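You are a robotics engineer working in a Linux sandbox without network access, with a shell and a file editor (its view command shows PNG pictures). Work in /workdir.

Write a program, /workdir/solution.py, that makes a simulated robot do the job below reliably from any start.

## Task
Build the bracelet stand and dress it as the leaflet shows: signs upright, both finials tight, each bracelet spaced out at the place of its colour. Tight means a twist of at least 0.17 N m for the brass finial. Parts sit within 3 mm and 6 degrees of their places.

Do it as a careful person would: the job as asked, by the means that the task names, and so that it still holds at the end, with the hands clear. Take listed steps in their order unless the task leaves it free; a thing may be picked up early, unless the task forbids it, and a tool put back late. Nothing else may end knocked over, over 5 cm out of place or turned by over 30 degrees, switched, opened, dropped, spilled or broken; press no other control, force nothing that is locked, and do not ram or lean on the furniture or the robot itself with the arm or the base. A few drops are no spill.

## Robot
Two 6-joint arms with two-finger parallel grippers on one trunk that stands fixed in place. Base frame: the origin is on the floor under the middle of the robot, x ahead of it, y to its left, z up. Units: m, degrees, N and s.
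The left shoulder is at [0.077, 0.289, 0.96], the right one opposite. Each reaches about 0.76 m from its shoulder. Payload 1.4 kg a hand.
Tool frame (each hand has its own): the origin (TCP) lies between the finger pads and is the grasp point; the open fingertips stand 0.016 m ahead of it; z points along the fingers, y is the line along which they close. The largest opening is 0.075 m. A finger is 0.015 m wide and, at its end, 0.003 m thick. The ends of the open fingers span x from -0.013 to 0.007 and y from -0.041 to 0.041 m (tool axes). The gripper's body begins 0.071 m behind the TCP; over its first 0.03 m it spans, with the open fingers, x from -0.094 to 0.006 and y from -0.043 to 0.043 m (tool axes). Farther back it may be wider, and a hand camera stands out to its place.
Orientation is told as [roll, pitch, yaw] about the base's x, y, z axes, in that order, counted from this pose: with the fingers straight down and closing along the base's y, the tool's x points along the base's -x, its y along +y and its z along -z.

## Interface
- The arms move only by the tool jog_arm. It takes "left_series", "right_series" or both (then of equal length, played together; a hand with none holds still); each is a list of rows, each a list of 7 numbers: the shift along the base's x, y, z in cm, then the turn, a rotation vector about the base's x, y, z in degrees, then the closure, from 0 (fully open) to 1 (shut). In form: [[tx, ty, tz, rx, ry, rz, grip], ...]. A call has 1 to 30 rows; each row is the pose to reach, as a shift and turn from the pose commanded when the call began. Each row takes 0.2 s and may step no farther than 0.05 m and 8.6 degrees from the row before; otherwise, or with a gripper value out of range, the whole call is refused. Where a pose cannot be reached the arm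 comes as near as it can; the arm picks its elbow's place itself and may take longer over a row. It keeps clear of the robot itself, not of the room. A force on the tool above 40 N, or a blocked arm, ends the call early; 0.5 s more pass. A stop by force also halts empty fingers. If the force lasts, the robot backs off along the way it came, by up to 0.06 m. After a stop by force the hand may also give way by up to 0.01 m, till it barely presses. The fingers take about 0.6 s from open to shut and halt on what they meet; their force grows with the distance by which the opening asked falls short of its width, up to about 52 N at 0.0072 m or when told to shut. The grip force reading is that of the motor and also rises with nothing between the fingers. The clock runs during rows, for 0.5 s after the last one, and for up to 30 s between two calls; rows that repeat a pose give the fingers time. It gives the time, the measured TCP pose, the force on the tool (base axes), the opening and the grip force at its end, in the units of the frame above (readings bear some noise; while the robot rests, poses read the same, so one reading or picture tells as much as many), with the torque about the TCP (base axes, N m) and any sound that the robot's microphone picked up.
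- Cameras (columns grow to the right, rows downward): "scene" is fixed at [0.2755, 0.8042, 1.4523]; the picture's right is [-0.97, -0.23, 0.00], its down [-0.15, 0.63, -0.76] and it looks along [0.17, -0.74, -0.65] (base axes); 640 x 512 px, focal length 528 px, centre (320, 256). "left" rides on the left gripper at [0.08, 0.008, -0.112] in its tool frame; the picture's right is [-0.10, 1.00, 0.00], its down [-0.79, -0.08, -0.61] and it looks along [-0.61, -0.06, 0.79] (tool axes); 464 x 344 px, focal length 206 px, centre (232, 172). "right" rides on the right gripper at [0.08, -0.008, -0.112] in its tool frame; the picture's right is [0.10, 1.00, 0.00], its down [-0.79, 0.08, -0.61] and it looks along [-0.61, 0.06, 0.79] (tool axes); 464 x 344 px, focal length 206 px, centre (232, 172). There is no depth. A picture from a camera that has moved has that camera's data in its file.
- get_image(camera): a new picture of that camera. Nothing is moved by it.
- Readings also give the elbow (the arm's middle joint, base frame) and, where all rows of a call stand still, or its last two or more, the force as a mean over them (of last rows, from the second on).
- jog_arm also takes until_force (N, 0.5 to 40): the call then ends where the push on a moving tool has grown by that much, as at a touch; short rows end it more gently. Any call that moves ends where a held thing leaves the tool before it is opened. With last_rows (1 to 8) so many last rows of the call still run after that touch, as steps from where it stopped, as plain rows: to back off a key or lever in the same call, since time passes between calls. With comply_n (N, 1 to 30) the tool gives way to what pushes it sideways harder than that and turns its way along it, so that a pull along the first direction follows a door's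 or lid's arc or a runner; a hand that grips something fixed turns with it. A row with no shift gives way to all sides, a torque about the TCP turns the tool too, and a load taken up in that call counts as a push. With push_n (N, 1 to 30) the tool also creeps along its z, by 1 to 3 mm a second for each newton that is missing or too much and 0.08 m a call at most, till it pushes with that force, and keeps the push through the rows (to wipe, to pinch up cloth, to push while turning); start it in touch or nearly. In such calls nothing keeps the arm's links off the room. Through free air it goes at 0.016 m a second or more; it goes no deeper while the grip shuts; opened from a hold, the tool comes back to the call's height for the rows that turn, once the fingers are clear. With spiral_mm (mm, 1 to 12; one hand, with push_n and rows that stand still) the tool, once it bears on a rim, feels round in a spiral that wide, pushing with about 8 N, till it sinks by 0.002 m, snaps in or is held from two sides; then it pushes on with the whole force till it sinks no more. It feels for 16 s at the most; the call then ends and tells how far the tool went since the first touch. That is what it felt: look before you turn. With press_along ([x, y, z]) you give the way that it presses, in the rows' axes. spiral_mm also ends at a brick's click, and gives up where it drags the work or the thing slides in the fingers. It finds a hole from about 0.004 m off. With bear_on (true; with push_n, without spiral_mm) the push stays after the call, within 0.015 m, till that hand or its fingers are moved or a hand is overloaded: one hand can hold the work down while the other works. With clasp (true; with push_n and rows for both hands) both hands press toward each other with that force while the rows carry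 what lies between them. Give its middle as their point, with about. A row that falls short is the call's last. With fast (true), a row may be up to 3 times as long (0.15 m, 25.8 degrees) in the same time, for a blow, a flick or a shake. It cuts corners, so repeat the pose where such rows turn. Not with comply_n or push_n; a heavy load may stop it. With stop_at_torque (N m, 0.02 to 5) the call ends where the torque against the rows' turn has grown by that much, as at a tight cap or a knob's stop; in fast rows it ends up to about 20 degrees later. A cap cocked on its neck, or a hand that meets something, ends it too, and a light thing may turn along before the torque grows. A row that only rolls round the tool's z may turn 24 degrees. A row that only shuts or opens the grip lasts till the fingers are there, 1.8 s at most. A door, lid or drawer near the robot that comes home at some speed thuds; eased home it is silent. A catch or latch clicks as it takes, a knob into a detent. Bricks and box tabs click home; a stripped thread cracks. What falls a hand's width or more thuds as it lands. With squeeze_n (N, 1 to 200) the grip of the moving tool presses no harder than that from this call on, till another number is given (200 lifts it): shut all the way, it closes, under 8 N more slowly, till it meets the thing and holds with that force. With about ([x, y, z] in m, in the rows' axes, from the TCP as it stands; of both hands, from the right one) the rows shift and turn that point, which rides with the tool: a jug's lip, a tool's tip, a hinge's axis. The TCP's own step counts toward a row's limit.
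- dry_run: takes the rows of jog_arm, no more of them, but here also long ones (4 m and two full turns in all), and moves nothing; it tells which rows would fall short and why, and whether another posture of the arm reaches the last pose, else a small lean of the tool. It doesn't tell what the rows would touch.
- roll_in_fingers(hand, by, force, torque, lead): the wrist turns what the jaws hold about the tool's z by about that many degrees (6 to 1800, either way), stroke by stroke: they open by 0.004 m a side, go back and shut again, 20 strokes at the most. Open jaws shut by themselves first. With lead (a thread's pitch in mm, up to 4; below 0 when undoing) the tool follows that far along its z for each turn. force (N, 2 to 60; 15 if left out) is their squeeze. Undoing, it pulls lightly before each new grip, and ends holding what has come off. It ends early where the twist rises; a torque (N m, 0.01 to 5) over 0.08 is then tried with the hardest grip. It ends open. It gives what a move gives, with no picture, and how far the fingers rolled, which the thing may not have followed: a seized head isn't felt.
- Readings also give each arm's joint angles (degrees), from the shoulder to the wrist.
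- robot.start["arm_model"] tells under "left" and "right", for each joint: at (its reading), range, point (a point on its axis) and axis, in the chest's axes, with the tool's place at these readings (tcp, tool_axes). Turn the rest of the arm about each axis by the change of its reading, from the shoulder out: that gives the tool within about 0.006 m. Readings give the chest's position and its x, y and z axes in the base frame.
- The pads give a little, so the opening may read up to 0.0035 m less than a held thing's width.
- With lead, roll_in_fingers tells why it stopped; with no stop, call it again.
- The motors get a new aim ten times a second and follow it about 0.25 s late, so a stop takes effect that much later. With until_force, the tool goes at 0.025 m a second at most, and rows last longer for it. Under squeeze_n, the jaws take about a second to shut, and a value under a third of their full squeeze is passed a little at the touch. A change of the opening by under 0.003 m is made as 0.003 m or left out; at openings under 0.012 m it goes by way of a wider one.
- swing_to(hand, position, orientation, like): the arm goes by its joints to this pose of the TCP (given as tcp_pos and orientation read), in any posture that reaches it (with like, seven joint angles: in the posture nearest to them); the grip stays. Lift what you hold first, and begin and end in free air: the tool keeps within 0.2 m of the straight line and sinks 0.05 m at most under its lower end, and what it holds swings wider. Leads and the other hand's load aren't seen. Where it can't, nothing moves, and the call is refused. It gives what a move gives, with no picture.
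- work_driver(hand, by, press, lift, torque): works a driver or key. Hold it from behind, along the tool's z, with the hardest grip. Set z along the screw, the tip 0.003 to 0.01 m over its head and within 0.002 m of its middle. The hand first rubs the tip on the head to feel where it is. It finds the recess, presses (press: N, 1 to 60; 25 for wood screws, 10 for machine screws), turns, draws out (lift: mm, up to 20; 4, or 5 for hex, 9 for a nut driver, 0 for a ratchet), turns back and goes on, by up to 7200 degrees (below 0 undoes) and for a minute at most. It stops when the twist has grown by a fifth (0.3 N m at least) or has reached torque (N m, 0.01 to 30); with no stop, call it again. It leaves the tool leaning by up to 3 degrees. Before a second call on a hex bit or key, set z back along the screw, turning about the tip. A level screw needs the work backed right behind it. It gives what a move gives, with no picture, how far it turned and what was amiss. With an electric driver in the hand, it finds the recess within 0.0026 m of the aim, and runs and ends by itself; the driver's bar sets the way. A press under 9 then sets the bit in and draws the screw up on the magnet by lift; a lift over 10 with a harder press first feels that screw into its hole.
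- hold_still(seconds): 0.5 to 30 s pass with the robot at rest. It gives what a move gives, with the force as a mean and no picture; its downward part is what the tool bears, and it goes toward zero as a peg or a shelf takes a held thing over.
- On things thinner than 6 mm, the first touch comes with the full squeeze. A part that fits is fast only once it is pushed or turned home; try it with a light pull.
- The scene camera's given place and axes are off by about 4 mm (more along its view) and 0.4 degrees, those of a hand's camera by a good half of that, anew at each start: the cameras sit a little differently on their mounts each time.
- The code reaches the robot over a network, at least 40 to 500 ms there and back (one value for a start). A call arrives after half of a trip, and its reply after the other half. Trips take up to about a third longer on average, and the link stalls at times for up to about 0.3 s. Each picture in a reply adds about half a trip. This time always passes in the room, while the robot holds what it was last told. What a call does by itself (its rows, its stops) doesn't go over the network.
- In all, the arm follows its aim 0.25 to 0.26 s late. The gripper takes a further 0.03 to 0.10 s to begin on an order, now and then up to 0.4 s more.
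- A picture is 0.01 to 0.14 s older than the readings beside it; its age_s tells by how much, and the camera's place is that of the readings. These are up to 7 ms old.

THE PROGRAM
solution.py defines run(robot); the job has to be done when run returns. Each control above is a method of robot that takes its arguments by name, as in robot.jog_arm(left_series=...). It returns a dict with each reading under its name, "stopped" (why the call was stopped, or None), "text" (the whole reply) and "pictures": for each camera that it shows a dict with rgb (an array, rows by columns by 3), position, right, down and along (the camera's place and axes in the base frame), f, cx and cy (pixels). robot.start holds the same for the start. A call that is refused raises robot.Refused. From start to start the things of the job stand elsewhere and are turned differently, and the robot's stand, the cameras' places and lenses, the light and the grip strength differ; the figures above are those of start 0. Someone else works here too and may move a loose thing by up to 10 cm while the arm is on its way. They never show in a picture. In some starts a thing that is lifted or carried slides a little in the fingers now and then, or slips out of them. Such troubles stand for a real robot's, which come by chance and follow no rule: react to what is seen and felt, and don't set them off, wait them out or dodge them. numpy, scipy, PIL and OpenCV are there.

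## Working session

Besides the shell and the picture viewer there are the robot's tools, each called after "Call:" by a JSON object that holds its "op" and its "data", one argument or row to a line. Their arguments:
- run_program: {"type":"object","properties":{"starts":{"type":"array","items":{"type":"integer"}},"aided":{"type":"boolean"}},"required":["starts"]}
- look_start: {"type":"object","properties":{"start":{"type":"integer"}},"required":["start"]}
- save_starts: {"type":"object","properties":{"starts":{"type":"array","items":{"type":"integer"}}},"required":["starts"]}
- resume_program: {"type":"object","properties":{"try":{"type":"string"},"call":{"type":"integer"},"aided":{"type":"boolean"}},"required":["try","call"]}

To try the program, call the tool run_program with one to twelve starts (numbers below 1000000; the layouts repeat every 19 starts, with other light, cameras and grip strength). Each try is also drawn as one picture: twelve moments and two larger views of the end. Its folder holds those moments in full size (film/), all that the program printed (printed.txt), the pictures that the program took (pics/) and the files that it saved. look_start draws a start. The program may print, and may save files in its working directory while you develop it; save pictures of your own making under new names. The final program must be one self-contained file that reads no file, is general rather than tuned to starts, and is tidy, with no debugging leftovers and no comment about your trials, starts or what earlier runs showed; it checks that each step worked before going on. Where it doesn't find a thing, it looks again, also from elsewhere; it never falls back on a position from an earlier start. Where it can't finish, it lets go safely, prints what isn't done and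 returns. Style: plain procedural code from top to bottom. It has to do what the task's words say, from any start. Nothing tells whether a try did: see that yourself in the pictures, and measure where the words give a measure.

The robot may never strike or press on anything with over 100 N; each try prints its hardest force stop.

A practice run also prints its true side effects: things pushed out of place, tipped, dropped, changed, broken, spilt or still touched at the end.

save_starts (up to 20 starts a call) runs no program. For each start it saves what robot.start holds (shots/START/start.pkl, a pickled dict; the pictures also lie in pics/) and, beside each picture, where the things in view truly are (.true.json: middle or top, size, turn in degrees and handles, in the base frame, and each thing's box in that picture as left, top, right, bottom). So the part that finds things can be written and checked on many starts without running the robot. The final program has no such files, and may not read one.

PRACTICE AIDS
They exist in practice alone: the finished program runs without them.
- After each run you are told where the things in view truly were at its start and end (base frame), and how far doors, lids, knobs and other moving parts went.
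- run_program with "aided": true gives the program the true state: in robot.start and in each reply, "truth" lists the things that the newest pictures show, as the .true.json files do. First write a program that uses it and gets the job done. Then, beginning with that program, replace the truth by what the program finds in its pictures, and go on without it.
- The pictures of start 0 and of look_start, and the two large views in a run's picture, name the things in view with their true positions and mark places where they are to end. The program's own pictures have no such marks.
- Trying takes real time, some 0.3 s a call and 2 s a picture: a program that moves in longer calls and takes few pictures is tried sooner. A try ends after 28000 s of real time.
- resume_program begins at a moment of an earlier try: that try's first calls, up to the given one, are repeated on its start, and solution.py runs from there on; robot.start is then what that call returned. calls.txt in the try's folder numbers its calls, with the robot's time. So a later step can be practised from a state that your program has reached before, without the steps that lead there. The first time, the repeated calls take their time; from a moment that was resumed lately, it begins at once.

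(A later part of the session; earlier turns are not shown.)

Call:
{"op": "run_program", "data": {
  "starts": [1,2,3,5,8,9,12,13,14,17],
  "aided": true
}}

```text
start 1: the program ran to its end; ended at 2303 s after 856 calls; force stops 0; side effects: none; picture: runs/055_start1/film.png
truly, at the start (base frame, m): weighted stand base middle [0.469, -0.025, 0.754], turned 80.0 degrees; short oak post middle [0.505, 0.2, 0.809], turned -90.0 degrees; square brass collar middle [0.582, 0.15, 0.744], turned 129.0 degrees; velvet bar middle [0.401, 0.306, 0.763], turned -90.0 degrees; tall oak post middle [0.505, 0.26, 0.852], turned -90.0 degrees; square brass collar middle [0.563, 0.307, 0.744], turned 179.0 degrees; velvet bar middle [0.39, -0.308, 0.763], turned -90.0 degrees; sign plate middle [0.51, -0.245, 0.773], turned -90.0 degrees; sign plate middle [0.55, -0.245, 0.773], turned -90.0 degrees; sign plate middle [0.47, -0.245, 0.773], turned -90.0 degrees; wide laced bracelet middle [0.276, -0.363, 0.778], turned -103.0 degrees; wide laced bracelet middle [0.251, 0.143, 0.75], turned 166.0 degrees; wide laced bracelet middle [0.297, 0.334, 0.778], turned -87.0 degrees; wide laced bracelet middle [0.285, -0.052, 0.75], turned -156.0 degrees; wide laced bracelet middle [0.299, 0.286, 0.778], turned -87.0 degrees; wide laced bracelet middle [0.264, 0.472, 0.75], turned 96.0 degrees
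truly, at the end (base frame, m): weighted stand base middle [0.363, -0.002, 0.754], turned -89.0 degrees; square brass collar middle [0.333, -0.002, 0.772], turned 91.0 degrees; velvet bar middle [0.333, -0.001, 0.84], turned 91.0 degrees; tall oak post middle [0.429, -0.001, 0.852], turned -91.0 degrees; square brass collar middle [0.429, -0.001, 0.772], turned 90.0 degrees; velvet bar middle [0.429, 0.0, 0.925], turned 89.0 degrees; sign plate middle [0.277, -0.003, 0.773], turned -89.0 degrees; sign plate middle [0.278, -0.067, 0.773], turned -89.0 degrees; wide laced bracelet middle [0.331, 0.087, 0.833], turned -89.0 degrees; wide laced bracelet middle [0.332, 0.044, 0.833], turned -89.0 degrees; wide laced bracelet middle [0.333, -0.045, 0.833], turned 91.0 degrees; wide laced bracelet middle [0.333, -0.092, 0.833], turned -85.0 degrees; wide laced bracelet middle [0.431, 0.09, 0.918], turned -91.0 degrees; wide laced bracelet middle [0.428, 0.046, 0.918], turned 90.0 degrees; wide laced bracelet middle [0.43, -0.044, 0.918], turned -91.0 degrees; wide laced bracelet middle [0.427, -0.091, 0.918], turned 90.0 degrees
The stand is built and dressed.
END calls 856 cpu 106

start 2: the program ran to its end; ended at 2524 s after 1019 calls; force stops 0; side effects: none; picture: runs/055_start2/film.png
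truly, at the start (base frame, m): weighted stand base middle [0.457, -0.031, 0.754], turned 83.0 degrees; short oak post middle [0.505, 0.2, 0.809], turned -90.0 degrees; square brass collar middle [0.694, 0.235, 0.744], turned -108.0 degrees; velvet bar middle [0.627, 0.359, 0.763], turned -171.0 degrees; tall oak post middle [0.505, 0.26, 0.852], turned -90.0 degrees; square brass collar middle [0.547, 0.467, 0.744], turned -67.0 degrees; velvet bar middle [0.402, -0.306, 0.763], turned -90.0 degrees; sign plate middle [0.51, -0.245, 0.773], turned -90.0 degrees; sign plate middle [0.55, -0.245, 0.773], turned -90.0 degrees; sign plate middle [0.47, -0.245, 0.773], turned -90.0 degrees; wide laced bracelet middle [0.346, -0.324, 0.772], turned 0.0 degrees; wide laced bracelet middle [0.337, 0.153, 0.75], turned -175.0 degrees; wide laced bracelet middle [0.377, 0.34, 0.778], turned -86.0 degrees; wide laced bracelet middle [0.26, -0.148, 0.75], turned 33.0 degrees; wide laced bracelet middle [0.242, 0.155, 0.75], turned 82.0 degrees; wide laced bracelet middle [0.24, 0.404, 0.75], turned 161.0 degrees
truly, at the end (base frame, m): weighted stand base middle [0.376, 0.001, 0.754], turned -90.0 degrees; short oak post middle [0.346, 0.001, 0.809], turned -89.0 degrees; square brass collar middle [0.442, 0.002, 0.772], turned -180.0 degrees; velvet bar middle [0.346, 0.002, 0.84], turned 91.0 degrees; tall oak post middle [0.442, 0.002, 0.852], turned -91.0 degrees; square brass collar middle [0.346, 0.001, 0.772], turned -179.0 degrees; velvet bar middle [0.442, 0.002, 0.925], turned 89.0 degrees; sign plate middle [0.289, 0.064, 0.773], turned -90.0 degrees; sign plate middle [0.29, 0.0, 0.773], turned -90.0 degrees; sign plate middle [0.29, -0.064, 0.773], turned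 -90.0 degrees; wide laced bracelet middle [0.345, 0.091, 0.833], turned 91.0 degrees; wide laced bracelet middle [0.345, 0.048, 0.833], turned 91.0 degrees; wide laced bracelet middle [0.347, -0.043, 0.833], turned 92.0 degrees; wide laced bracelet middle [0.349, -0.088, 0.833], turned -89.0 degrees; wide laced bracelet middle [0.446, 0.094, 0.918], turned 89.0 degrees; wide laced bracelet middle [0.443, 0.046, 0.918], turned 88.0 degrees
Not done: white bracelet, blue bracelet, teal bracelet, orange bracelet, red bracelet, green bracelet
END calls 1019 cpu 213

start 3: the program ran to its end; ended at 2458 s after 881 calls; force stops 0; side effects: none; picture: runs/055_start3/film.png
truly, at the start (base frame, m): weighted stand base middle [0.553, 0.125, 0.754], turned 0.0 degrees; short oak post middle [0.605, 0.35, 0.809], turned -90.0 degrees; square brass collar middle [0.724, 0.613, 0.744], turned 103.0 degrees; velvet bar middle [0.424, 0.28, 0.763], turned 0.0 degrees; tall oak post middle [0.605, 0.41, 0.852], turned -90.0 degrees; square brass collar middle [0.652, 0.275, 0.744], turned 32.0 degrees; velvet bar middle [0.492, -0.127, 0.763], turned -91.0 degrees; sign plate middle [0.61, -0.095, 0.773], turned -90.0 degrees; sign plate middle [0.65, -0.095, 0.773], turned -90.0 degrees; sign plate middle [0.57, -0.095, 0.773], turned -90.0 degrees; wide laced bracelet middle [0.385, -0.174, 0.778], turned -90.0 degrees; wide laced bracelet middle [0.362, 0.362, 0.778], turned -92.0 degrees; wide laced bracelet middle [0.537, 0.439, 0.772], turned 26.0 degrees; wide laced bracelet middle [0.355, 0.064, 0.75], turned 12.0 degrees; wide laced bracelet middle [0.363, 0.409, 0.778], turned -92.0 degrees; wide laced bracelet middle [0.438, 0.598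, 0.75], turned 164.0 degrees
truly, at the end (base frame, m): weighted stand base middle [0.407, 0.063, 0.754], turned -90.0 degrees; square brass collar middle [0.377, 0.063, 0.772], turned 0.0 degrees; velvet bar middle [0.377, 0.063, 0.84], turned -90.0 degrees; tall oak post middle [0.474, 0.064, 0.852], turned -91.0 degrees; square brass collar middle [0.473, 0.064, 0.772], turned -90.0 degrees; velvet bar middle [0.474, 0.063, 0.925], turned -91.0 degrees; sign plate middle [0.321, 0.126, 0.773], turned -90.0 degrees; sign plate middle [0.321, 0.062, 0.773], turned -90.0 degrees; sign plate middle [0.322, -0.002, 0.773], turned -90.0 degrees; wide laced bracelet middle [0.378, 0.153, 0.833], turned -89.0 degrees; wide laced bracelet middle [0.377, 0.111, 0.833], turned -90.0 degrees; wide laced bracelet middle [0.377, 0.019, 0.833], turned -90.0 degrees; wide laced bracelet middle [0.377, -0.028, 0.833], turned -79.0 degrees; wide laced bracelet middle [0.363, 0.409, 0.778], turned -92.0 degrees; wide laced bracelet middle [0.438, 0.598, 0.75], turned 164.0 degrees; wide laced bracelet middle [0.474, 0.015, 0.918], turned -90.0 degrees
Not done: white bracelet, red bracelet, blue bracelet, green bracelet
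END calls 881 cpu 427

start 5: the program ran to its end; ended at 2526 s after 974 calls; force stops 0; side effects: none; picture: runs/055_start5/film.png
truly, at the start (base frame, m): weighted stand base middle [0.41, 0.049, 0.754], turned 122.0 degrees; short oak post middle [0.505, 0.25, 0.809], turned -90.0 degrees; square brass collar middle [0.649, 0.455, 0.744], turned -122.0 degrees; velvet bar middle [0.367, 0.341, 0.763], turned -87.0 degrees; tall oak post middle [0.505, 0.31, 0.852], turned -90.0 degrees; square brass collar middle [0.435, 0.439, 0.744], turned -6.0 degrees; velvet bar middle [0.399, -0.253, 0.763], turned -88.0 degrees; sign plate middle [0.51, -0.195, 0.773], turned -90.0 degrees; sign plate middle [0.55, -0.195, 0.773], turned -90.0 degrees; sign plate middle [0.47, -0.195, 0.773], turned -90.0 degrees; wide laced bracelet middle [0.291, -0.278, 0.778], turned -90.0 degrees; wide laced bracelet middle [0.258, 0.242, 0.778], turned -88.0 degrees; wide laced bracelet middle [0.254, 0.338, 0.778], turned -88.0 degrees; wide laced bracelet middle [0.291, -0.182, 0.778], turned -90.0 degrees; wide laced bracelet middle [0.256, 0.29, 0.778], turned -88.0 degrees; wide laced bracelet middle [0.307, 0.541, 0.75], turned -140.0 degrees
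truly, at the end (base frame, m): weighted stand base middle [0.371, 0.007, 0.754], turned -90.0 degrees; short oak post middle [0.341, 0.007, 0.809], turned -90.0 degrees; square brass collar middle [0.437, 0.007, 0.772], turned 89.0 degrees; velvet bar middle [0.437, 0.007, 0.925], turned 88.0 degrees; tall oak post middle [0.437, 0.007, 0.852], turned -92.0 degrees; square brass collar middle [0.341, 0.007, 0.772], turned -91.0 degrees; velvet bar middle [0.341, 0.007, 0.84], turned -93.0 degrees; sign plate middle [0.285, 0.072, 0.773], turned -90.0 degrees; sign plate middle [0.285, 0.007, 0.773], turned -90.0 degrees; sign plate middle [0.285, -0.057, 0.773], turned -91.0 degrees; wide laced bracelet middle [0.344, 0.095, 0.833], turned -90.0 degrees; wide laced bracelet middle [0.343, 0.052, 0.833], turned -93.0 degrees; wide laced bracelet middle [0.338, -0.037, 0.833], turned 88.0 degrees; wide laced bracelet middle [0.335, -0.081, 0.833], turned -93.0 degrees; wide laced bracelet middle [0.44, 0.096, 0.918], turned -90.0 degrees; wide laced bracelet middle [0.438, 0.052, 0.918], turned 91.0 degrees
Not done: white bracelet, blue bracelet, teal bracelet, orange bracelet, red bracelet, green bracelet
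END calls 974 cpu 151

start 8: the program ran to its end; ended at 2709 s after 1001 calls; force stops 0; side effects: bar band green on the floor; picture: runs/055_start8/film.png
truly, at the start (base frame, m): weighted stand base middle [0.493, 0.034, 0.754], turned 89.0 degrees; short oak post middle [0.555, 0.25, 0.809], turned -90.0 degrees; square brass collar middle [0.521, 0.557, 0.744], turned 116.0 degrees; velvet bar middle [0.456, 0.333, 0.763], turned 90.0 degrees; tall oak post middle [0.555, 0.31, 0.852], turned -90.0 degrees; square brass collar middle [0.655, 0.244, 0.744], turned 64.0 degrees; velvet bar middle [0.458, -0.223, 0.763], turned -94.0 degrees; sign plate middle [0.56, -0.195, 0.773], turned -90.0 degrees; sign plate middle [0.6, -0.195, 0.773], turned -90.0 degrees; sign plate middle [0.52, -0.195, 0.773], turned -90.0 degrees; wide laced bracelet middle [0.31, -0.247, 0.778], turned -84.0 degrees; wide laced bracelet middle [0.357, 0.21, 0.75], turned 46.0 degrees; wide laced bracelet middle [0.335, 0.374, 0.778], turned -90.0 degrees; wide laced bracelet middle [0.314, 0.018, 0.75], turned 37.0 degrees; wide laced bracelet middle [0.245, 0.267, 0.75], turned 171.0 degrees; wide laced bracelet middle [0.263, 0.455, 0.75], turned 171.0 degrees
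truly, at the end (base frame, m): weighted stand base middle [0.374, 0.004, 0.754], turned -89.0 degrees; short oak post middle [0.344, 0.004, 0.809], turned -89.0 degrees; square brass collar middle [0.344, 0.004, 0.772], turned 0.0 degrees; velvet bar middle [0.44, 0.006, 0.925], turned -89.0 degrees; tall oak post middle [0.44, 0.006, 0.852], turned -89.0 degrees; square brass collar middle [0.44, 0.006, 0.772], turned 1.0 degrees; velvet bar middle [0.344, 0.004, 0.84], turned -90.0 degrees; sign plate middle [0.287, 0.066, 0.773], turned -88.0 degrees; sign plate middle [0.288, 0.002, 0.773], turned -89.0 degrees; sign plate middle [0.289, -0.062, 0.773], turned -89.0 degrees; wide laced bracelet middle [0.343, 0.094, 0.833], turned -90.0 degrees; wide laced bracelet middle [0.344, 0.051, 0.833], turned 85.0 degrees; wide laced bracelet middle [0.346, -0.039, 0.833], turned 90.0 degrees; wide laced bracelet middle [0.441, 0.052, 0.918], turned 91.0 degrees; brass finial middle [0.344, 0.004, 0.873], turned -39.0 degrees; brass finial middle [0.44, 0.005, 0.958], turned -90.0 degrees
Not done: green bracelet
END calls 1001 cpu 127

start 9: the program ran to its end; ended at 2398 s after 984 calls; force stops 0; side effects: none; picture: runs/055_start9/film.png
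truly, at the start (base frame, m): weighted stand base middle [0.321, 0.006, 0.754], turned -24.0 degrees; short oak post middle [0.455, 0.2, 0.809], turned -90.0 degrees; square brass collar middle [0.538, 0.313, 0.744], turned -162.0 degrees; velvet bar middle [0.371, 0.417, 0.763], turned -109.0 degrees; tall oak post middle [0.455, 0.26, 0.852], turned -90.0 degrees; square brass collar middle [0.345, 0.211, 0.744], turned 115.0 degrees; velvet bar middle [0.54, -0.187, 0.763], turned 91.0 degrees; sign plate middle [0.46, -0.245, 0.773], turned -90.0 degrees; sign plate middle [0.5, -0.245, 0.773], turned -90.0 degrees; sign plate middle [0.42, -0.245, 0.773], turned -90.0 degrees; wide laced bracelet middle [0.295, -0.277, 0.778], turned -89.0 degrees; wide laced bracelet middle [0.207, 0.22, 0.778], turned -94.0 degrees; wide laced bracelet middle [0.214, 0.316, 0.778], turned -94.0 degrees; wide laced bracelet middle [0.203, -0.281, 0.772], turned -21.0 degrees; wide laced bracelet middle [0.211, 0.268, 0.778], turned -94.0 degrees; wide laced bracelet middle [0.239, 0.474, 0.75], turned 7.0 degrees
truly, at the end (base frame, m): weighted stand base middle [0.361, -0.001, 0.754], turned -88.0 degrees; square brass collar middle [0.331, -0.001, 0.772], turned 1.0 degrees; velvet bar middle [0.33, -0.001, 0.84], turned 91.0 degrees; tall oak post middle [0.427, 0.001, 0.852], turned -89.0 degrees; square brass collar middle [0.427, 0.001, 0.772], turned -179.0 degrees; velvet bar middle [0.427, 0.001, 0.925], turned 91.0 degrees; sign plate middle [0.273, 0.061, 0.773], turned -89.0 degrees; sign plate middle [0.275, -0.004, 0.773], turned -88.0 degrees; sign plate middle [0.277, -0.068, 0.773], turned -88.0 degrees; wide laced bracelet middle [0.33, 0.09, 0.833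], turned 91.0 degrees; wide laced bracelet middle [0.329, 0.042, 0.833], turned -89.0 degrees; wide laced bracelet middle [0.33, -0.048, 0.833], turned -89.0 degrees; wide laced bracelet middle [0.333, -0.089, 0.833], turned 89.0 degrees; wide laced bracelet middle [0.426, 0.091, 0.918], turned -88.0 degrees; wide laced bracelet middle [0.425, 0.045, 0.918], turned 91.0 degrees; wide laced bracelet middle [0.428, -0.043, 0.918], turned -90.0 degrees
The stand is built and dressed.
END calls 984 cpu 142

start 12: the program ran to its end; ended at 2724 s after 1001 calls; force stops 0; side effects: none; picture: runs/055_start12/film.png
truly, at the start (base frame, m): weighted stand base middle [0.446, 0.121, 0.754], turned -178.0 degrees; short oak post middle [0.605, 0.3, 0.809], turned -90.0 degrees; square brass collar middle [0.756, 0.316, 0.744], turned 127.0 degrees; velvet bar middle [0.553, 0.404, 0.763], turned -92.0 degrees; tall oak post middle [0.605, 0.36, 0.852], turned -90.0 degrees; square brass collar middle [0.63, 0.508, 0.744], turned -39.0 degrees; velvet bar middle [0.483, -0.177, 0.763], turned -93.0 degrees; sign plate middle [0.61, -0.145, 0.773], turned -90.0 degrees; sign plate middle [0.65, -0.145, 0.773], turned -90.0 degrees; sign plate middle [0.57, -0.145, 0.773], turned -90.0 degrees; wide laced bracelet middle [0.387, -0.228, 0.778], turned -96.0 degrees; wide laced bracelet middle [0.357, 0.321, 0.772], turned 176.0 degrees; wide laced bracelet middle [0.44, 0.426, 0.778], turned -84.0 degrees; wide laced bracelet middle [0.325, -0.049, 0.75], turned -89.0 degrees; wide laced bracelet middle [0.445, 0.378, 0.778], turned -84.0 degrees; wide laced bracelet middle [0.383, 0.568, 0.75], turned -82.0 degrees
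truly, at the end (base frame, m): weighted stand base middle [0.411, 0.001, 0.754], turned -89.0 degrees; square brass collar middle [0.477, 0.003, 0.772], turned 1.0 degrees; velvet bar middle [0.477, 0.002, 0.925], turned 90.0 degrees; tall oak post middle [0.477, 0.003, 0.852], turned -89.0 degrees; velvet bar middle [0.38, 0.001, 0.84], turned -89.0 degrees; sign plate middle [0.324, 0.063, 0.773], turned -89.0 degrees; sign plate middle [0.325, -0.001, 0.773], turned -88.0 degrees; sign plate middle [0.326, -0.065, 0.773], turned -88.0 degrees; wide laced bracelet middle [0.378, 0.09, 0.833], turned -89.0 degrees; wide laced bracelet middle [0.381, 0.047, 0.833], turned 91.0 degrees; wide laced bracelet middle [0.382, -0.044, 0.833], turned 91.0 degrees; wide laced bracelet middle [0.382, -0.089, 0.833], turned -81.0 degrees; wide laced bracelet middle [0.475, 0.094, 0.918], turned 91.0 degrees; wide laced bracelet middle [0.475, 0.048, 0.918], turned 91.0 degrees; wide laced bracelet middle [0.479, -0.043, 0.918], turned 90.0 degrees; wide laced bracelet middle [0.479, -0.09, 0.918], turned -89.0 degrees
The stand is built and dressed.
END calls 1001 cpu 139

start 13: the program ran to its end; ended at 601 s after 210 calls; force stops 0; side effects: none; picture: runs/055_start13/film.png
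truly, at the start (base frame, m): weighted stand base middle [0.398, 0.117, 0.754], turned 104.0 degrees; short oak post middle [0.555, 0.3, 0.809], turned -90.0 degrees; square brass collar middle [0.725, 0.489, 0.744], turned -170.0 degrees; velvet bar middle [0.643, 0.275, 0.763], turned -97.0 degrees; tall oak post middle [0.555, 0.36, 0.852], turned -90.0 degrees; square brass collar middle [0.482, 0.308, 0.744], turned 173.0 degrees; velvet bar middle [0.444, -0.348, 0.763], turned -73.0 degrees; sign plate middle [0.56, -0.145, 0.773], turned -90.0 degrees; sign plate middle [0.6, -0.145, 0.773], turned -90.0 degrees; sign plate middle [0.52, -0.145, 0.773], turned -90.0 degrees; wide laced bracelet middle [0.326, -0.207, 0.778], turned -92.0 degrees; wide laced bracelet middle [0.41, 0.319, 0.75], turned -15.0 degrees; wide laced bracelet middle [0.458, 0.42, 0.75], turned 91.0 degrees; wide laced bracelet middle [0.441, -0.107, 0.75], turned 97.0 degrees; wide laced bracelet middle [0.263, 0.407, 0.75], turned -179.0 degrees; wide laced bracelet middle [0.31, 0.581, 0.75], turned 10.0 degrees
truly, at the end (base frame, m): weighted stand base middle [0.464, 0.044, 0.754], turned -91.0 degrees; short oak post middle [0.555, 0.3, 0.809], turned -90.0 degrees; square brass collar middle [0.725, 0.489, 0.744], turned -170.0 degrees; velvet bar middle [0.643, 0.275, 0.763], turned -97.0 degrees; tall oak post middle [0.555, 0.36, 0.852], turned -90.0 degrees; square brass collar middle [0.482, 0.308, 0.744], turned 173.0 degrees; velvet bar middle [0.444, -0.348, 0.763], turned -73.0 degrees; sign plate middle [0.562, -0.144, 0.773], turned -90.0 degrees; sign plate middle [0.378, 0.045, 0.773], turned -91.0 degrees; wide laced bracelet middle [0.326, -0.207,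 0.778], turned -92.0 degrees; wide laced bracelet middle [0.41, 0.319, 0.75], turned -15.0 degrees; wide laced bracelet middle [0.458, 0.42, 0.75], turned 91.0 degrees; wide laced bracelet middle [0.441, -0.107, 0.75], turned 97.0 degrees; wide laced bracelet middle [0.263, 0.407, 0.75], turned -179.0 degrees; wide laced bracelet middle [0.31, 0.581, 0.75], turned 10.0 degrees; wide laced bracelet middle [0.328, -0.159, 0.778], turned -92.0 degrees
Not done: cream sign, tall post, short post, collar, collar, bar, bar, finial, finial, yellow bracelet, teal bracelet, purple bracelet, orange bracelet, white bracelet, red bracelet, blue bracelet, green bracelet
END calls 210 cpu 134

start 14: the program ran to its end; ended at 2012 s after 802 calls; force stops 0; side effects: none; picture: runs/055_start14/film.png
truly, at the start (base frame, m): weighted stand base middle [0.462, -0.028, 0.754], turned -93.0 degrees; short oak post middle [0.505, 0.2, 0.809], turned -90.0 degrees; square brass collar middle [0.527, 0.123, 0.744], turned 81.0 degrees; velvet bar middle [0.414, 0.377, 0.763], turned -92.0 degrees; tall oak post middle [0.505, 0.26, 0.852], turned -90.0 degrees; square brass collar middle [0.617, 0.362, 0.744], turned 33.0 degrees; velvet bar middle [0.382, -0.334, 0.763], turned -91.0 degrees; sign plate middle [0.51, -0.245, 0.773], turned -90.0 degrees; sign plate middle [0.55, -0.245, 0.773], turned -90.0 degrees; sign plate middle [0.47, -0.245, 0.773], turned -90.0 degrees; wide laced bracelet middle [0.285, -0.324, 0.778], turned -90.0 degrees; wide laced bracelet middle [0.259, 0.051, 0.75], turned 97.0 degrees; wide laced bracelet middle [0.298, 0.337, 0.778], turned -88.0 degrees; wide laced bracelet middle [0.251, -0.077, 0.75], turned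 101.0 degrees; wide laced bracelet middle [0.417, 0.146, 0.75], turned 131.0 degrees; wide laced bracelet middle [0.297, 0.385, 0.778], turned -88.0 degrees
truly, at the end (base frame, m): weighted stand base middle [0.416, -0.012, 0.754], turned -91.0 degrees; square brass collar middle [0.386, -0.011, 0.772], turned 89.0 degrees; velvet bar middle [0.386, -0.011, 0.84], turned 89.0 degrees; tall oak post middle [0.482, -0.013, 0.852], turned -93.0 degrees; square brass collar middle [0.481, -0.013, 0.772], turned -1.0 degrees; velvet bar middle [0.481, -0.013, 0.925], turned 87.0 degrees; sign plate middle [0.331, 0.054, 0.773], turned -90.0 degrees; sign plate middle [0.33, -0.011, 0.773], turned -91.0 degrees; wide laced bracelet middle [0.389, 0.077, 0.833], turned -91.0 degrees; wide laced bracelet middle [0.387, 0.032, 0.833], turned 93.0 degrees; wide laced bracelet middle [0.384, -0.054, 0.833], turned 87.0 degrees; wide laced bracelet middle [0.384, -0.097, 0.833], turned -84.0 degrees; wide laced bracelet middle [0.417, 0.146, 0.75], turned 131.0 degrees; wide laced bracelet middle [0.297, 0.385, 0.778], turned -88.0 degrees; wide laced bracelet middle [0.286, -0.371, 0.78], turned -92.0 degrees; brass finial middle [0.386, -0.011, 0.873], turned 173.0 degrees
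Not done: white bracelet, red bracelet, blue bracelet, green bracelet
END calls 802 cpu 142

start 17: the program ran to its end; ended at 2464 s after 976 calls; force stops 0; side effects: none; picture: runs/055_start17/film.png
truly, at the start (base frame, m): weighted stand base middle [0.477, 0.057, 0.754], turned -166.0 degrees; short oak post middle [0.605, 0.25, 0.809], turned -90.0 degrees; square brass collar middle [0.67, 0.04, 0.744], turned -85.0 degrees; velvet bar middle [0.484, 0.409, 0.763], turned 89.0 degrees; tall oak post middle [0.605, 0.31, 0.852], turned -90.0 degrees; square brass collar middle [0.552, 0.323, 0.744], turned -20.0 degrees; velvet bar middle [0.51, -0.279, 0.763], turned -84.0 degrees; sign plate middle [0.61, -0.195, 0.773], turned -90.0 degrees; sign plate middle [0.65, -0.195, 0.773], turned -90.0 degrees; sign plate middle [0.57, -0.195, 0.773], turned -90.0 degrees; wide laced bracelet middle [0.387, -0.266, 0.778], turned -81.0 degrees; wide laced bracelet middle [0.371, 0.234, 0.778], turned -100.0 degrees; wide laced bracelet middle [0.387, 0.329, 0.778], turned -100.0 degrees; wide laced bracelet middle [0.373, -0.171, 0.778], turned -81.0 degrees; wide laced bracelet middle [0.379, 0.282, 0.778], turned -100.0 degrees; wide laced bracelet middle [0.384, 0.48, 0.75], turned 22.0 degrees
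truly, at the end (base frame, m): weighted stand base middle [0.412, 0.001, 0.754], turned -90.0 degrees; square brass collar middle [0.478, 0.001, 0.772], turned 180.0 degrees; velvet bar middle [0.382, 0.001, 0.84], turned -92.0 degrees; tall oak post middle [0.478, 0.001, 0.852], turned -91.0 degrees; square brass collar middle [0.382, 0.001, 0.772], turned -91.0 degrees; velvet bar middle [0.478, 0.001, 0.925], turned 89.0 degrees; sign plate middle [0.326, 0.065, 0.773], turned -91.0 degrees; sign plate middle [0.326, 0.001, 0.773], turned -90.0 degrees; sign plate middle [0.325, -0.063, 0.773], turned -90.0 degrees; wide laced bracelet middle [0.384, 0.091, 0.833], turned 88.0 degrees; wide laced bracelet middle [0.384, 0.047, 0.833], turned -91.0 degrees; wide laced bracelet middle [0.38, -0.043, 0.833], turned 88.0 degrees; wide laced bracelet middle [0.38, -0.088, 0.833], turned 89.0 degrees; wide laced bracelet middle [0.48, 0.091, 0.918], turned 89.0 degrees; wide laced bracelet middle [0.479, 0.046, 0.918], turned 89.0 degrees; wide laced bracelet middle [0.477, -0.045, 0.918], turned 89.0 degrees
The stand is built and dressed.
END calls 976 cpu 143
```

```bash
cd /workdir/runs; cat /tmp/d1.txt; sed -n 30,45p /tmp/ps.txt; pkill -f "seq 200"; for s in 1 2 3 5 8 9 12 13 14 17; do echo "== $s"; grep -v "^ \|^@" 055_start$s/dbg.txt | uniq -c | cut -c1-150; grep -h "LOST\|FOUND\|rake" 055_start$s/dbg.txt | cut -c1-170 | head -8; done
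```

```text
0 ok 57s +blac +red +crea slide(404,0 {collar 1: 59}) park(collar 1 upright) +tall +shor +coll +coll +bar +bar turn155 +fini turn105 +fini +yell park(teal lying) +teal +purp +oran +whit +red +blue +gree
1 ok 97s slide(370,0 {purple: 67, teal: 2}) park(purple lying) slide(370,0 {teal: 2}) +blac +red +crea +tall +shor park(collar 1 upright) +coll +coll +bar +bar turn155 +fini turn125 +fini +yell park(teal lying) +teal park(purple upright) +purp +oran +whit +red +blue +gree
2 ok 72s slide(370,0 {teal: 3}) slide(370,0 {}) +blac +red +crea +tall +shor park(collar 1 upright) +coll +coll +bar +bar turn155 +fini turn125 +fini +yell +teal +purp +oran +whit +red +blue +gree
4 ok 213s slide(370,50 {purple: 3, teal: 65}) park(teal lying) +blac +red +crea +tall +shor +coll +coll +bar +bar turn165 +fini turn140 +fini +yell +teal park(purple lying) +purp !orange: no free way for the left arm! +oran +whit +red +blue +gree
7 ok 69s +blac +red +crea slide(370,-10 {purple: 26, teal: 45}) park(purple lying) park(teal lying) +tall +shor +coll +coll +bar +bar turn155 +fini turn130 +fini +yell +teal park(purple upright) +purp +oran +whit +red +blue +gree
8 ok 71s slide(370,20 {bar 1: 3, purple: 96}) park(purple lying) slide(370,20 {bar 1: 11, teal: 0}) park(bar 1 upright) +blac +red +crea +tall +shor +coll +coll +bar +bar turn160 +fini turn135 +fini +yell +teal park(purple upright) +purp +oran +whit +red +blue +gree
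9 ok 71s slide(360,0 {}) +blac +red +crea +tall +shor +coll +coll +bar +bar turn155 +fini turn135 +fini park(yellow upright) +yell park(teal upright) +teal +purp +oran +whit +red +blue park(green upright) +gree
10 ok 61s +blac +red +crea slide(370,-20 {collar 1: 3, teal: 38}) park(teal lying) +tall +shor +coll +coll +bar park(bar 2 upright) +bar turn155 +fini turn125 +fini park(yellow upright) +yell +teal +purp +oran park(white lying) +whit +red +blue +gree
11 ok 55s slide(486,30 {bar 2: 4, purple: 2}) slide(486,30 {bar 2: 3, purple: 1}) +blac +red +crea slide(370,30 {purple: 51}) park(purple lying) +tall +shor +coll +coll +bar +bar turn160 +fini turn140 +fini +yell +teal +purp park(orange lying) +oran +whit +red +blue +gree
13 ok 58s slide(465,40 {}) slide(465,40 {}) +blac +red +crea slide(370,40 {}) +tall +shor +coll +coll +bar park(bar 2 upright) +bar turn160 +fini turn135 +fini park(yellow upright) +yell +teal park(purple upright) +purp +oran +whit +red +blue +gree
15 ok 57s slide(370,30 {teal: 2}) +blac +red +crea +tall +shor +coll +coll +bar +bar turn160 +fini turn135 +fini +yell park(teal lying) +teal +purp +oran +whit +red +blue +gree
16 ok 67s slide(465,10 {}) +blac +red +crea slide(370,10 {purple: 52}) park(purple lying) +tall +shor +coll +coll +bar park(bar 2 upright) +bar turn155 +fini turn130 +fini park(yellow upright) +yell +teal +purp park(orange lying) +oran +whit +red +blue +gree
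18 ok 55s slide(465,30 {}) +blac +red +crea slide(370,30 {}) +tall +shor +coll +coll +bar +bar turn155 +fini turn125 +fini +yell +teal +purp +oran +whit +red +blue +gree
24732 00:01:50 /process_api --firecracker-init --addr 0.0.0.0:2024 --max-ws-buffer-size 32
15:10:48
Mem:            3984        1471        2359          13         382        2513
  RSS     TIME CMD
== 1
      1 The stand is built and dressed.
      1 END calls 856 cpu 106
  FOUND teal bracelet upright [0.280 0.133 0.774] axes x [0.975 -0.224 0.001] z [-0.001 0.000 1.000] TRUE off [1.3 0.5 -1.7] yaw -13.0 tilt 90
== 2
     15 white bracelet: the white bracelet is out of reach
      1 Not done: white bracelet, blue bracelet, teal bracelet, orange bracelet, red bracelet, green bracelet
      1 END calls 1019 cpu 213
  FOUND bar 2 upright [0.559 0.396 0.764] axes x [0.988 0.157 -0.002] z [0.002 -0.000 1.000] TRUE off [-3.8 1.8 -1.5] yaw -171.0 tilt 0
  FOUND white bracelet upright [0.339 -0.195 0.774] axes x [1.000 0.024 0.002] z [-0.002 -0.000 1.000] TRUE off [5.7 105.3 58.8] yaw -85.0 tilt 103
  FOUND white bracelet leaning [0.142 0.208 0.724] axes x [-0.259 -0.534 -0.805] z [0.955 -0.266 -0.131] TRUE off [199.4 -117.1 109.4] yaw 91.0 tilt 24
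== 3
      1 base: its wall isn't between the fingers
      1 base: it isn't where it was
      1 finial: the left arm was stopped: stopped in row 13 (left hand): the held thing left the tool; the commanded pose is now the measured one
     15 white bracelet: the white bracelet is out of reach
      1 Not done: white bracelet, red bracelet, blue bracelet, green bracelet
      1 END calls 881 cpu 427
  FOUND base upright [0.479 0.142 0.754] axes x [-0.019 1.000 0.003] z [-0.001 -0.003 1.000] TRUE off [-1.5 3.0 0.1] yaw 1.0 tilt 0
  rake collar 2 left [0.729 0.610] [0.685 0.585] [0.819 0.219 -0.530]
  FOUND collar 2 upright [0.719 0.606 0.745] axes x [0.963 0.270 -0.001] z [0.000 0.001 1.000] TRUE off [-2.2 -0.1 -1.2] yaw 106.0 tilt 0
  rake collar 2 left [0.719 0.606] [0.679 0.537] [0.734 0.424 -0.530]
  FOUND collar 2 upright [0.714 0.586 0.745] axes x [0.968 0.253 0.001] z [-0.001 -0.000 1.000] TRUE off [-3.1 -0.4 -0.8] yaw 105.0 tilt 0
  rake collar 2 left [0.714 0.586] [0.658 0.530] [0.734 0.424 -0.530]
  FOUND collar 2 upright [0.710 0.583 0.745] axes x [0.975 0.220 -0.001] z [0.000 0.001 1.000] TRUE off [-2.9 -0.8 -0.8] yaw 103.0 tilt 0
  rake collar 2 left [0.710 0.583] [0.662 0.570] [0.682 0.394 -0.616]
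== 5
      2 finial: the right arm was stopped: stopped in row 9 (right hand): the held thing left the tool; the commanded pose is now the measured one
     15 white bracelet: the white bracelet is out of reach
      1 Not done: white bracelet, blue bracelet, teal bracelet, orange bracelet, red bracelet, green bracelet
      1 END calls 974 cpu 151
  FOUND white bracelet leaning [0.223 0.009 0.727] axes x [0.030 -0.583 -0.812] z [-0.010 -0.813 0.583] TRUE off [115.1 -48.1 106.3] yaw 88.0 tilt 0
== 8
      1 base: the right arm was stopped: stopped in row 8 (right hand): the held thing left the tool; the commanded pose is now the measured one
      1 base: the left arm was stopped: stopped in row 12 (left hand): the held thing left the tool; the commanded pose is now the measured one
      1 base: the left arm was stopped: stopped in row 11 (left hand): the held thing left the tool; the commanded pose is now the measured one
      1 base: the left arm was stopped: stopped in row 6 (left hand): the held thing left the tool; the commanded pose is now the measured one
      1 cream sign: the right arm was stopped: ["row 4 (row 4: the arm would meet the robot's body; short by 0.003 m and 0.0 degrees)"]
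      1 cream sign: the right arm was stopped: ["row 4 (row 4: the arm would meet the robot's body; short by 0.005 m and 1.0 degrees)"]
      1 the green bracelet is nowhere to be seen
      1 Not done: green bracelet
      1 END calls 1001 cpu 127
  FOUND base upright [0.503 0.059 0.754] axes x [-0.777 0.629 0.002] z [0.001 -0.001 1.000] TRUE off [-4.4 -2.3 -0.3] yaw 50.0 tilt 0
  FOUND base upright [0.507 0.069 0.754] axes x [-0.395 0.919 -0.000] z [-0.003 -0.001 1.000] TRUE off [-4.8 -2.7 0.0] yaw 23.0 tilt 0
  FOUND base upright [0.501 0.070 0.754] axes x [-0.340 0.940 0.001] z [0.000 -0.001 1.000] TRUE off [-3.8 -2.0 -0.3] yaw 19.0 tilt 0
  FOUND base upright [0.473 0.060 0.754] axes x [-0.042 0.999 0.000] z [-0.001 -0.000 1.000] TRUE off [-4.2 -2.1 -0.1] yaw 2.0 tilt 0
== 9
      1 The stand is built and dressed.
      1 END calls 984 cpu 142
  FOUND collar 1 upright [0.550 0.202 0.745] axes x [0.875 0.485 0.001] z [-0.001 -0.000 1.000] TRUE off [1.4 -3.8 -0.6] yaw 118.0 tilt 0
  FOUND teal bracelet upright [0.416 0.356 0.775] axes x [0.966 -0.258 -0.001] z [0.001 -0.000 1.000] TRUE off [2.9 -2.6 -0.7] yaw -16.0 tilt 99
  FOUND purple bracelet upright [0.205 -0.278 0.772] axes x [0.939 -0.343 0.000] z [-0.000 0.000 1.000] TRUE off [-1.6 -0.7 0.0] yaw -21.0 tilt 0
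== 12
      1 The stand is built and dressed.
      1 END calls 1001 cpu 139
  rake collar 1 left [0.757 0.316] [0.644 0.251] [0.707 0.000 -0.707]
  FOUND collar 1 upright [0.746 0.311 0.745] axes x [0.801 0.599 -0.001] z [0.001 0.000 1.000] TRUE off [-0.6 -1.9 -0.9] yaw 127.0 tilt 0
  rake collar 1 left [0.746 0.311] [0.696 0.311] [0.707 0.000 -0.707]
  FOUND collar 1 upright [0.732 0.311 0.745] axes x [0.744 0.668 -0.001] z [0.001 0.001 1.000] TRUE off [-1.0 -1.9 -0.8] yaw 132.0 tilt 0
  rake collar 1 left [0.732 0.311] [0.688 0.336] [0.683 -0.183 -0.707]
  FOUND collar 1 upright [0.712 0.323 0.745] axes x [0.767 0.642 -0.001] z [0.001 0.000 1.000] TRUE off [-0.5 -1.0 -0.8] yaw 130.0 tilt 0
  rake collar 2 left [0.630 0.509] [0.565 0.621] [0.483 0.129 -0.866]
  FOUND collar 2 upright [0.629 0.513 0.745] axes x [0.793 -0.610 0.000] z [0.000 0.001 1.000] TRUE off [-0.3 -1.1 -0.9] yaw -37.0 tilt 0
== 13
     13 cream sign: the cream sign is out of reach
      1 Not done: cream sign, tall post, short post, collar, collar, bar, bar, finial, finial, yellow bracelet, teal bracelet, purple bracelet, orange
      1 END calls 210 cpu 134
  FOUND cream sign leaning [0.542 -0.140 0.742] axes x [-0.790 0.015 -0.612] z [0.167 -0.956 -0.239] TRUE off [21.6 -1.8 31.0] yaw -90.0 tilt 0
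  rake cream sign right [0.542 -0.140] [0.634 -0.232] [0.354 0.354 -0.866]
  FOUND cream sign leaning [0.547 -0.146 0.746] axes x [-0.614 -0.018 -0.789] z [0.789 -0.045 -0.613] TRUE off [16.1 3.5 26.8] yaw -90.0 tilt 0
  rake cream sign right [0.547 -0.146] [0.478 -0.186] [0.354 0.354 -0.866]
  FOUND cream sign lying [0.322 -0.111 0.742] axes x [0.000 0.000 -1.000] z [1.000 -0.027 0.000] TRUE off [56.5 90.9 31.0] yaw -91.0 tilt 0
== 14
      1 finial: the left arm was stopped: stopped in row 9 (left hand): the held thing left the tool; the commanded pose is now the measured one
      2 finial: the left arm was stopped: stopped in row 8 (left hand): the held thing left the tool; the commanded pose is now the measured one
     12 white bracelet: the white bracelet is out of reach
      1 Not done: white bracelet, red bracelet, blue bracelet, green bracelet
      1 END calls 802 cpu 142
  FOUND teal bracelet leaning [0.380 0.038 0.833] axes x [0.265 0.964 -0.032] z [-0.556 0.180 0.812] TRUE off [-1.2 3.2 0.1] yaw 78.0 tilt 88
  FOUND white bracelet lying [0.205 -0.225 0.750] axes x [-0.001 -0.000 -1.000] z [0.968 -0.252 -0.001] TRUE off [169.5 128.7 83.0] yaw -84.0 tilt 120
  FOUND white bracelet lying [0.209 -0.224 0.750] axes x [-0.000 0.000 -1.000] z [0.939 -0.344 -0.000] TRUE off [165.5 128.0 83.0] yaw -84.0 tilt 120
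  FOUND white bracelet lying [0.212 -0.225 0.750] axes x [-0.002 0.001 -1.000] z [0.998 0.070 -0.002] TRUE off [162.8 129.0 82.9] yaw -84.0 tilt 120
  FOUND white bracelet leaning [0.138 -0.318 0.780] axes x [0.902 0.003 -0.431] z [0.248 -0.822 0.512] TRUE off [236.8 221.5 53.3] yaw -84.0 tilt 120
== 17
      1 finial: the right arm was stopped: stopped in row 5 (right hand): the held thing left the tool; the commanded pose is now the measured one
      1 The stand is built and dressed.
      1 END calls 976 cpu 143
  rake collar 1 left [0.669 0.039] [0.703 0.164] [0.612 -0.354 -0.707]
  FOUND collar 1 upright [0.672 0.052 0.745] axes x [0.993 0.115 -0.001] z [0.002 -0.002 1.000] TRUE off [1.0 -1.1 -0.7] yaw -83.0 tilt 0
  rake collar 1 left [0.672 0.052] [0.705 0.178] [0.612 -0.354 -0.707]
  FOUND collar 1 upright [0.679 0.081 0.744] axes x [0.968 0.253 -0.002] z [0.002 -0.001 1.000] TRUE off [0.4 -1.4 -0.4] yaw -75.0 tilt 0
  rake collar 1 left [0.679 0.081] [0.599 0.081] [0.612 -0.354 -0.707]
  FOUND collar 1 upright [0.678 0.081 0.745] axes x [0.968 0.249 -0.001] z [0.001 0.000 1.000] TRUE off [1.1 -1.3 -0.7] yaw -76.0 tilt 0
  rake collar 1 left [0.678 0.081] [0.613 0.194] [0.683 -0.183 -0.707]
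  FOUND collar 1 upright [0.674 0.088 0.745] axes x [0.952 0.306 0.000] z [0.000 -0.001 1.000] TRUE off [0.615 -0.994 -0.545] yaw -72.0 tilt 0
```

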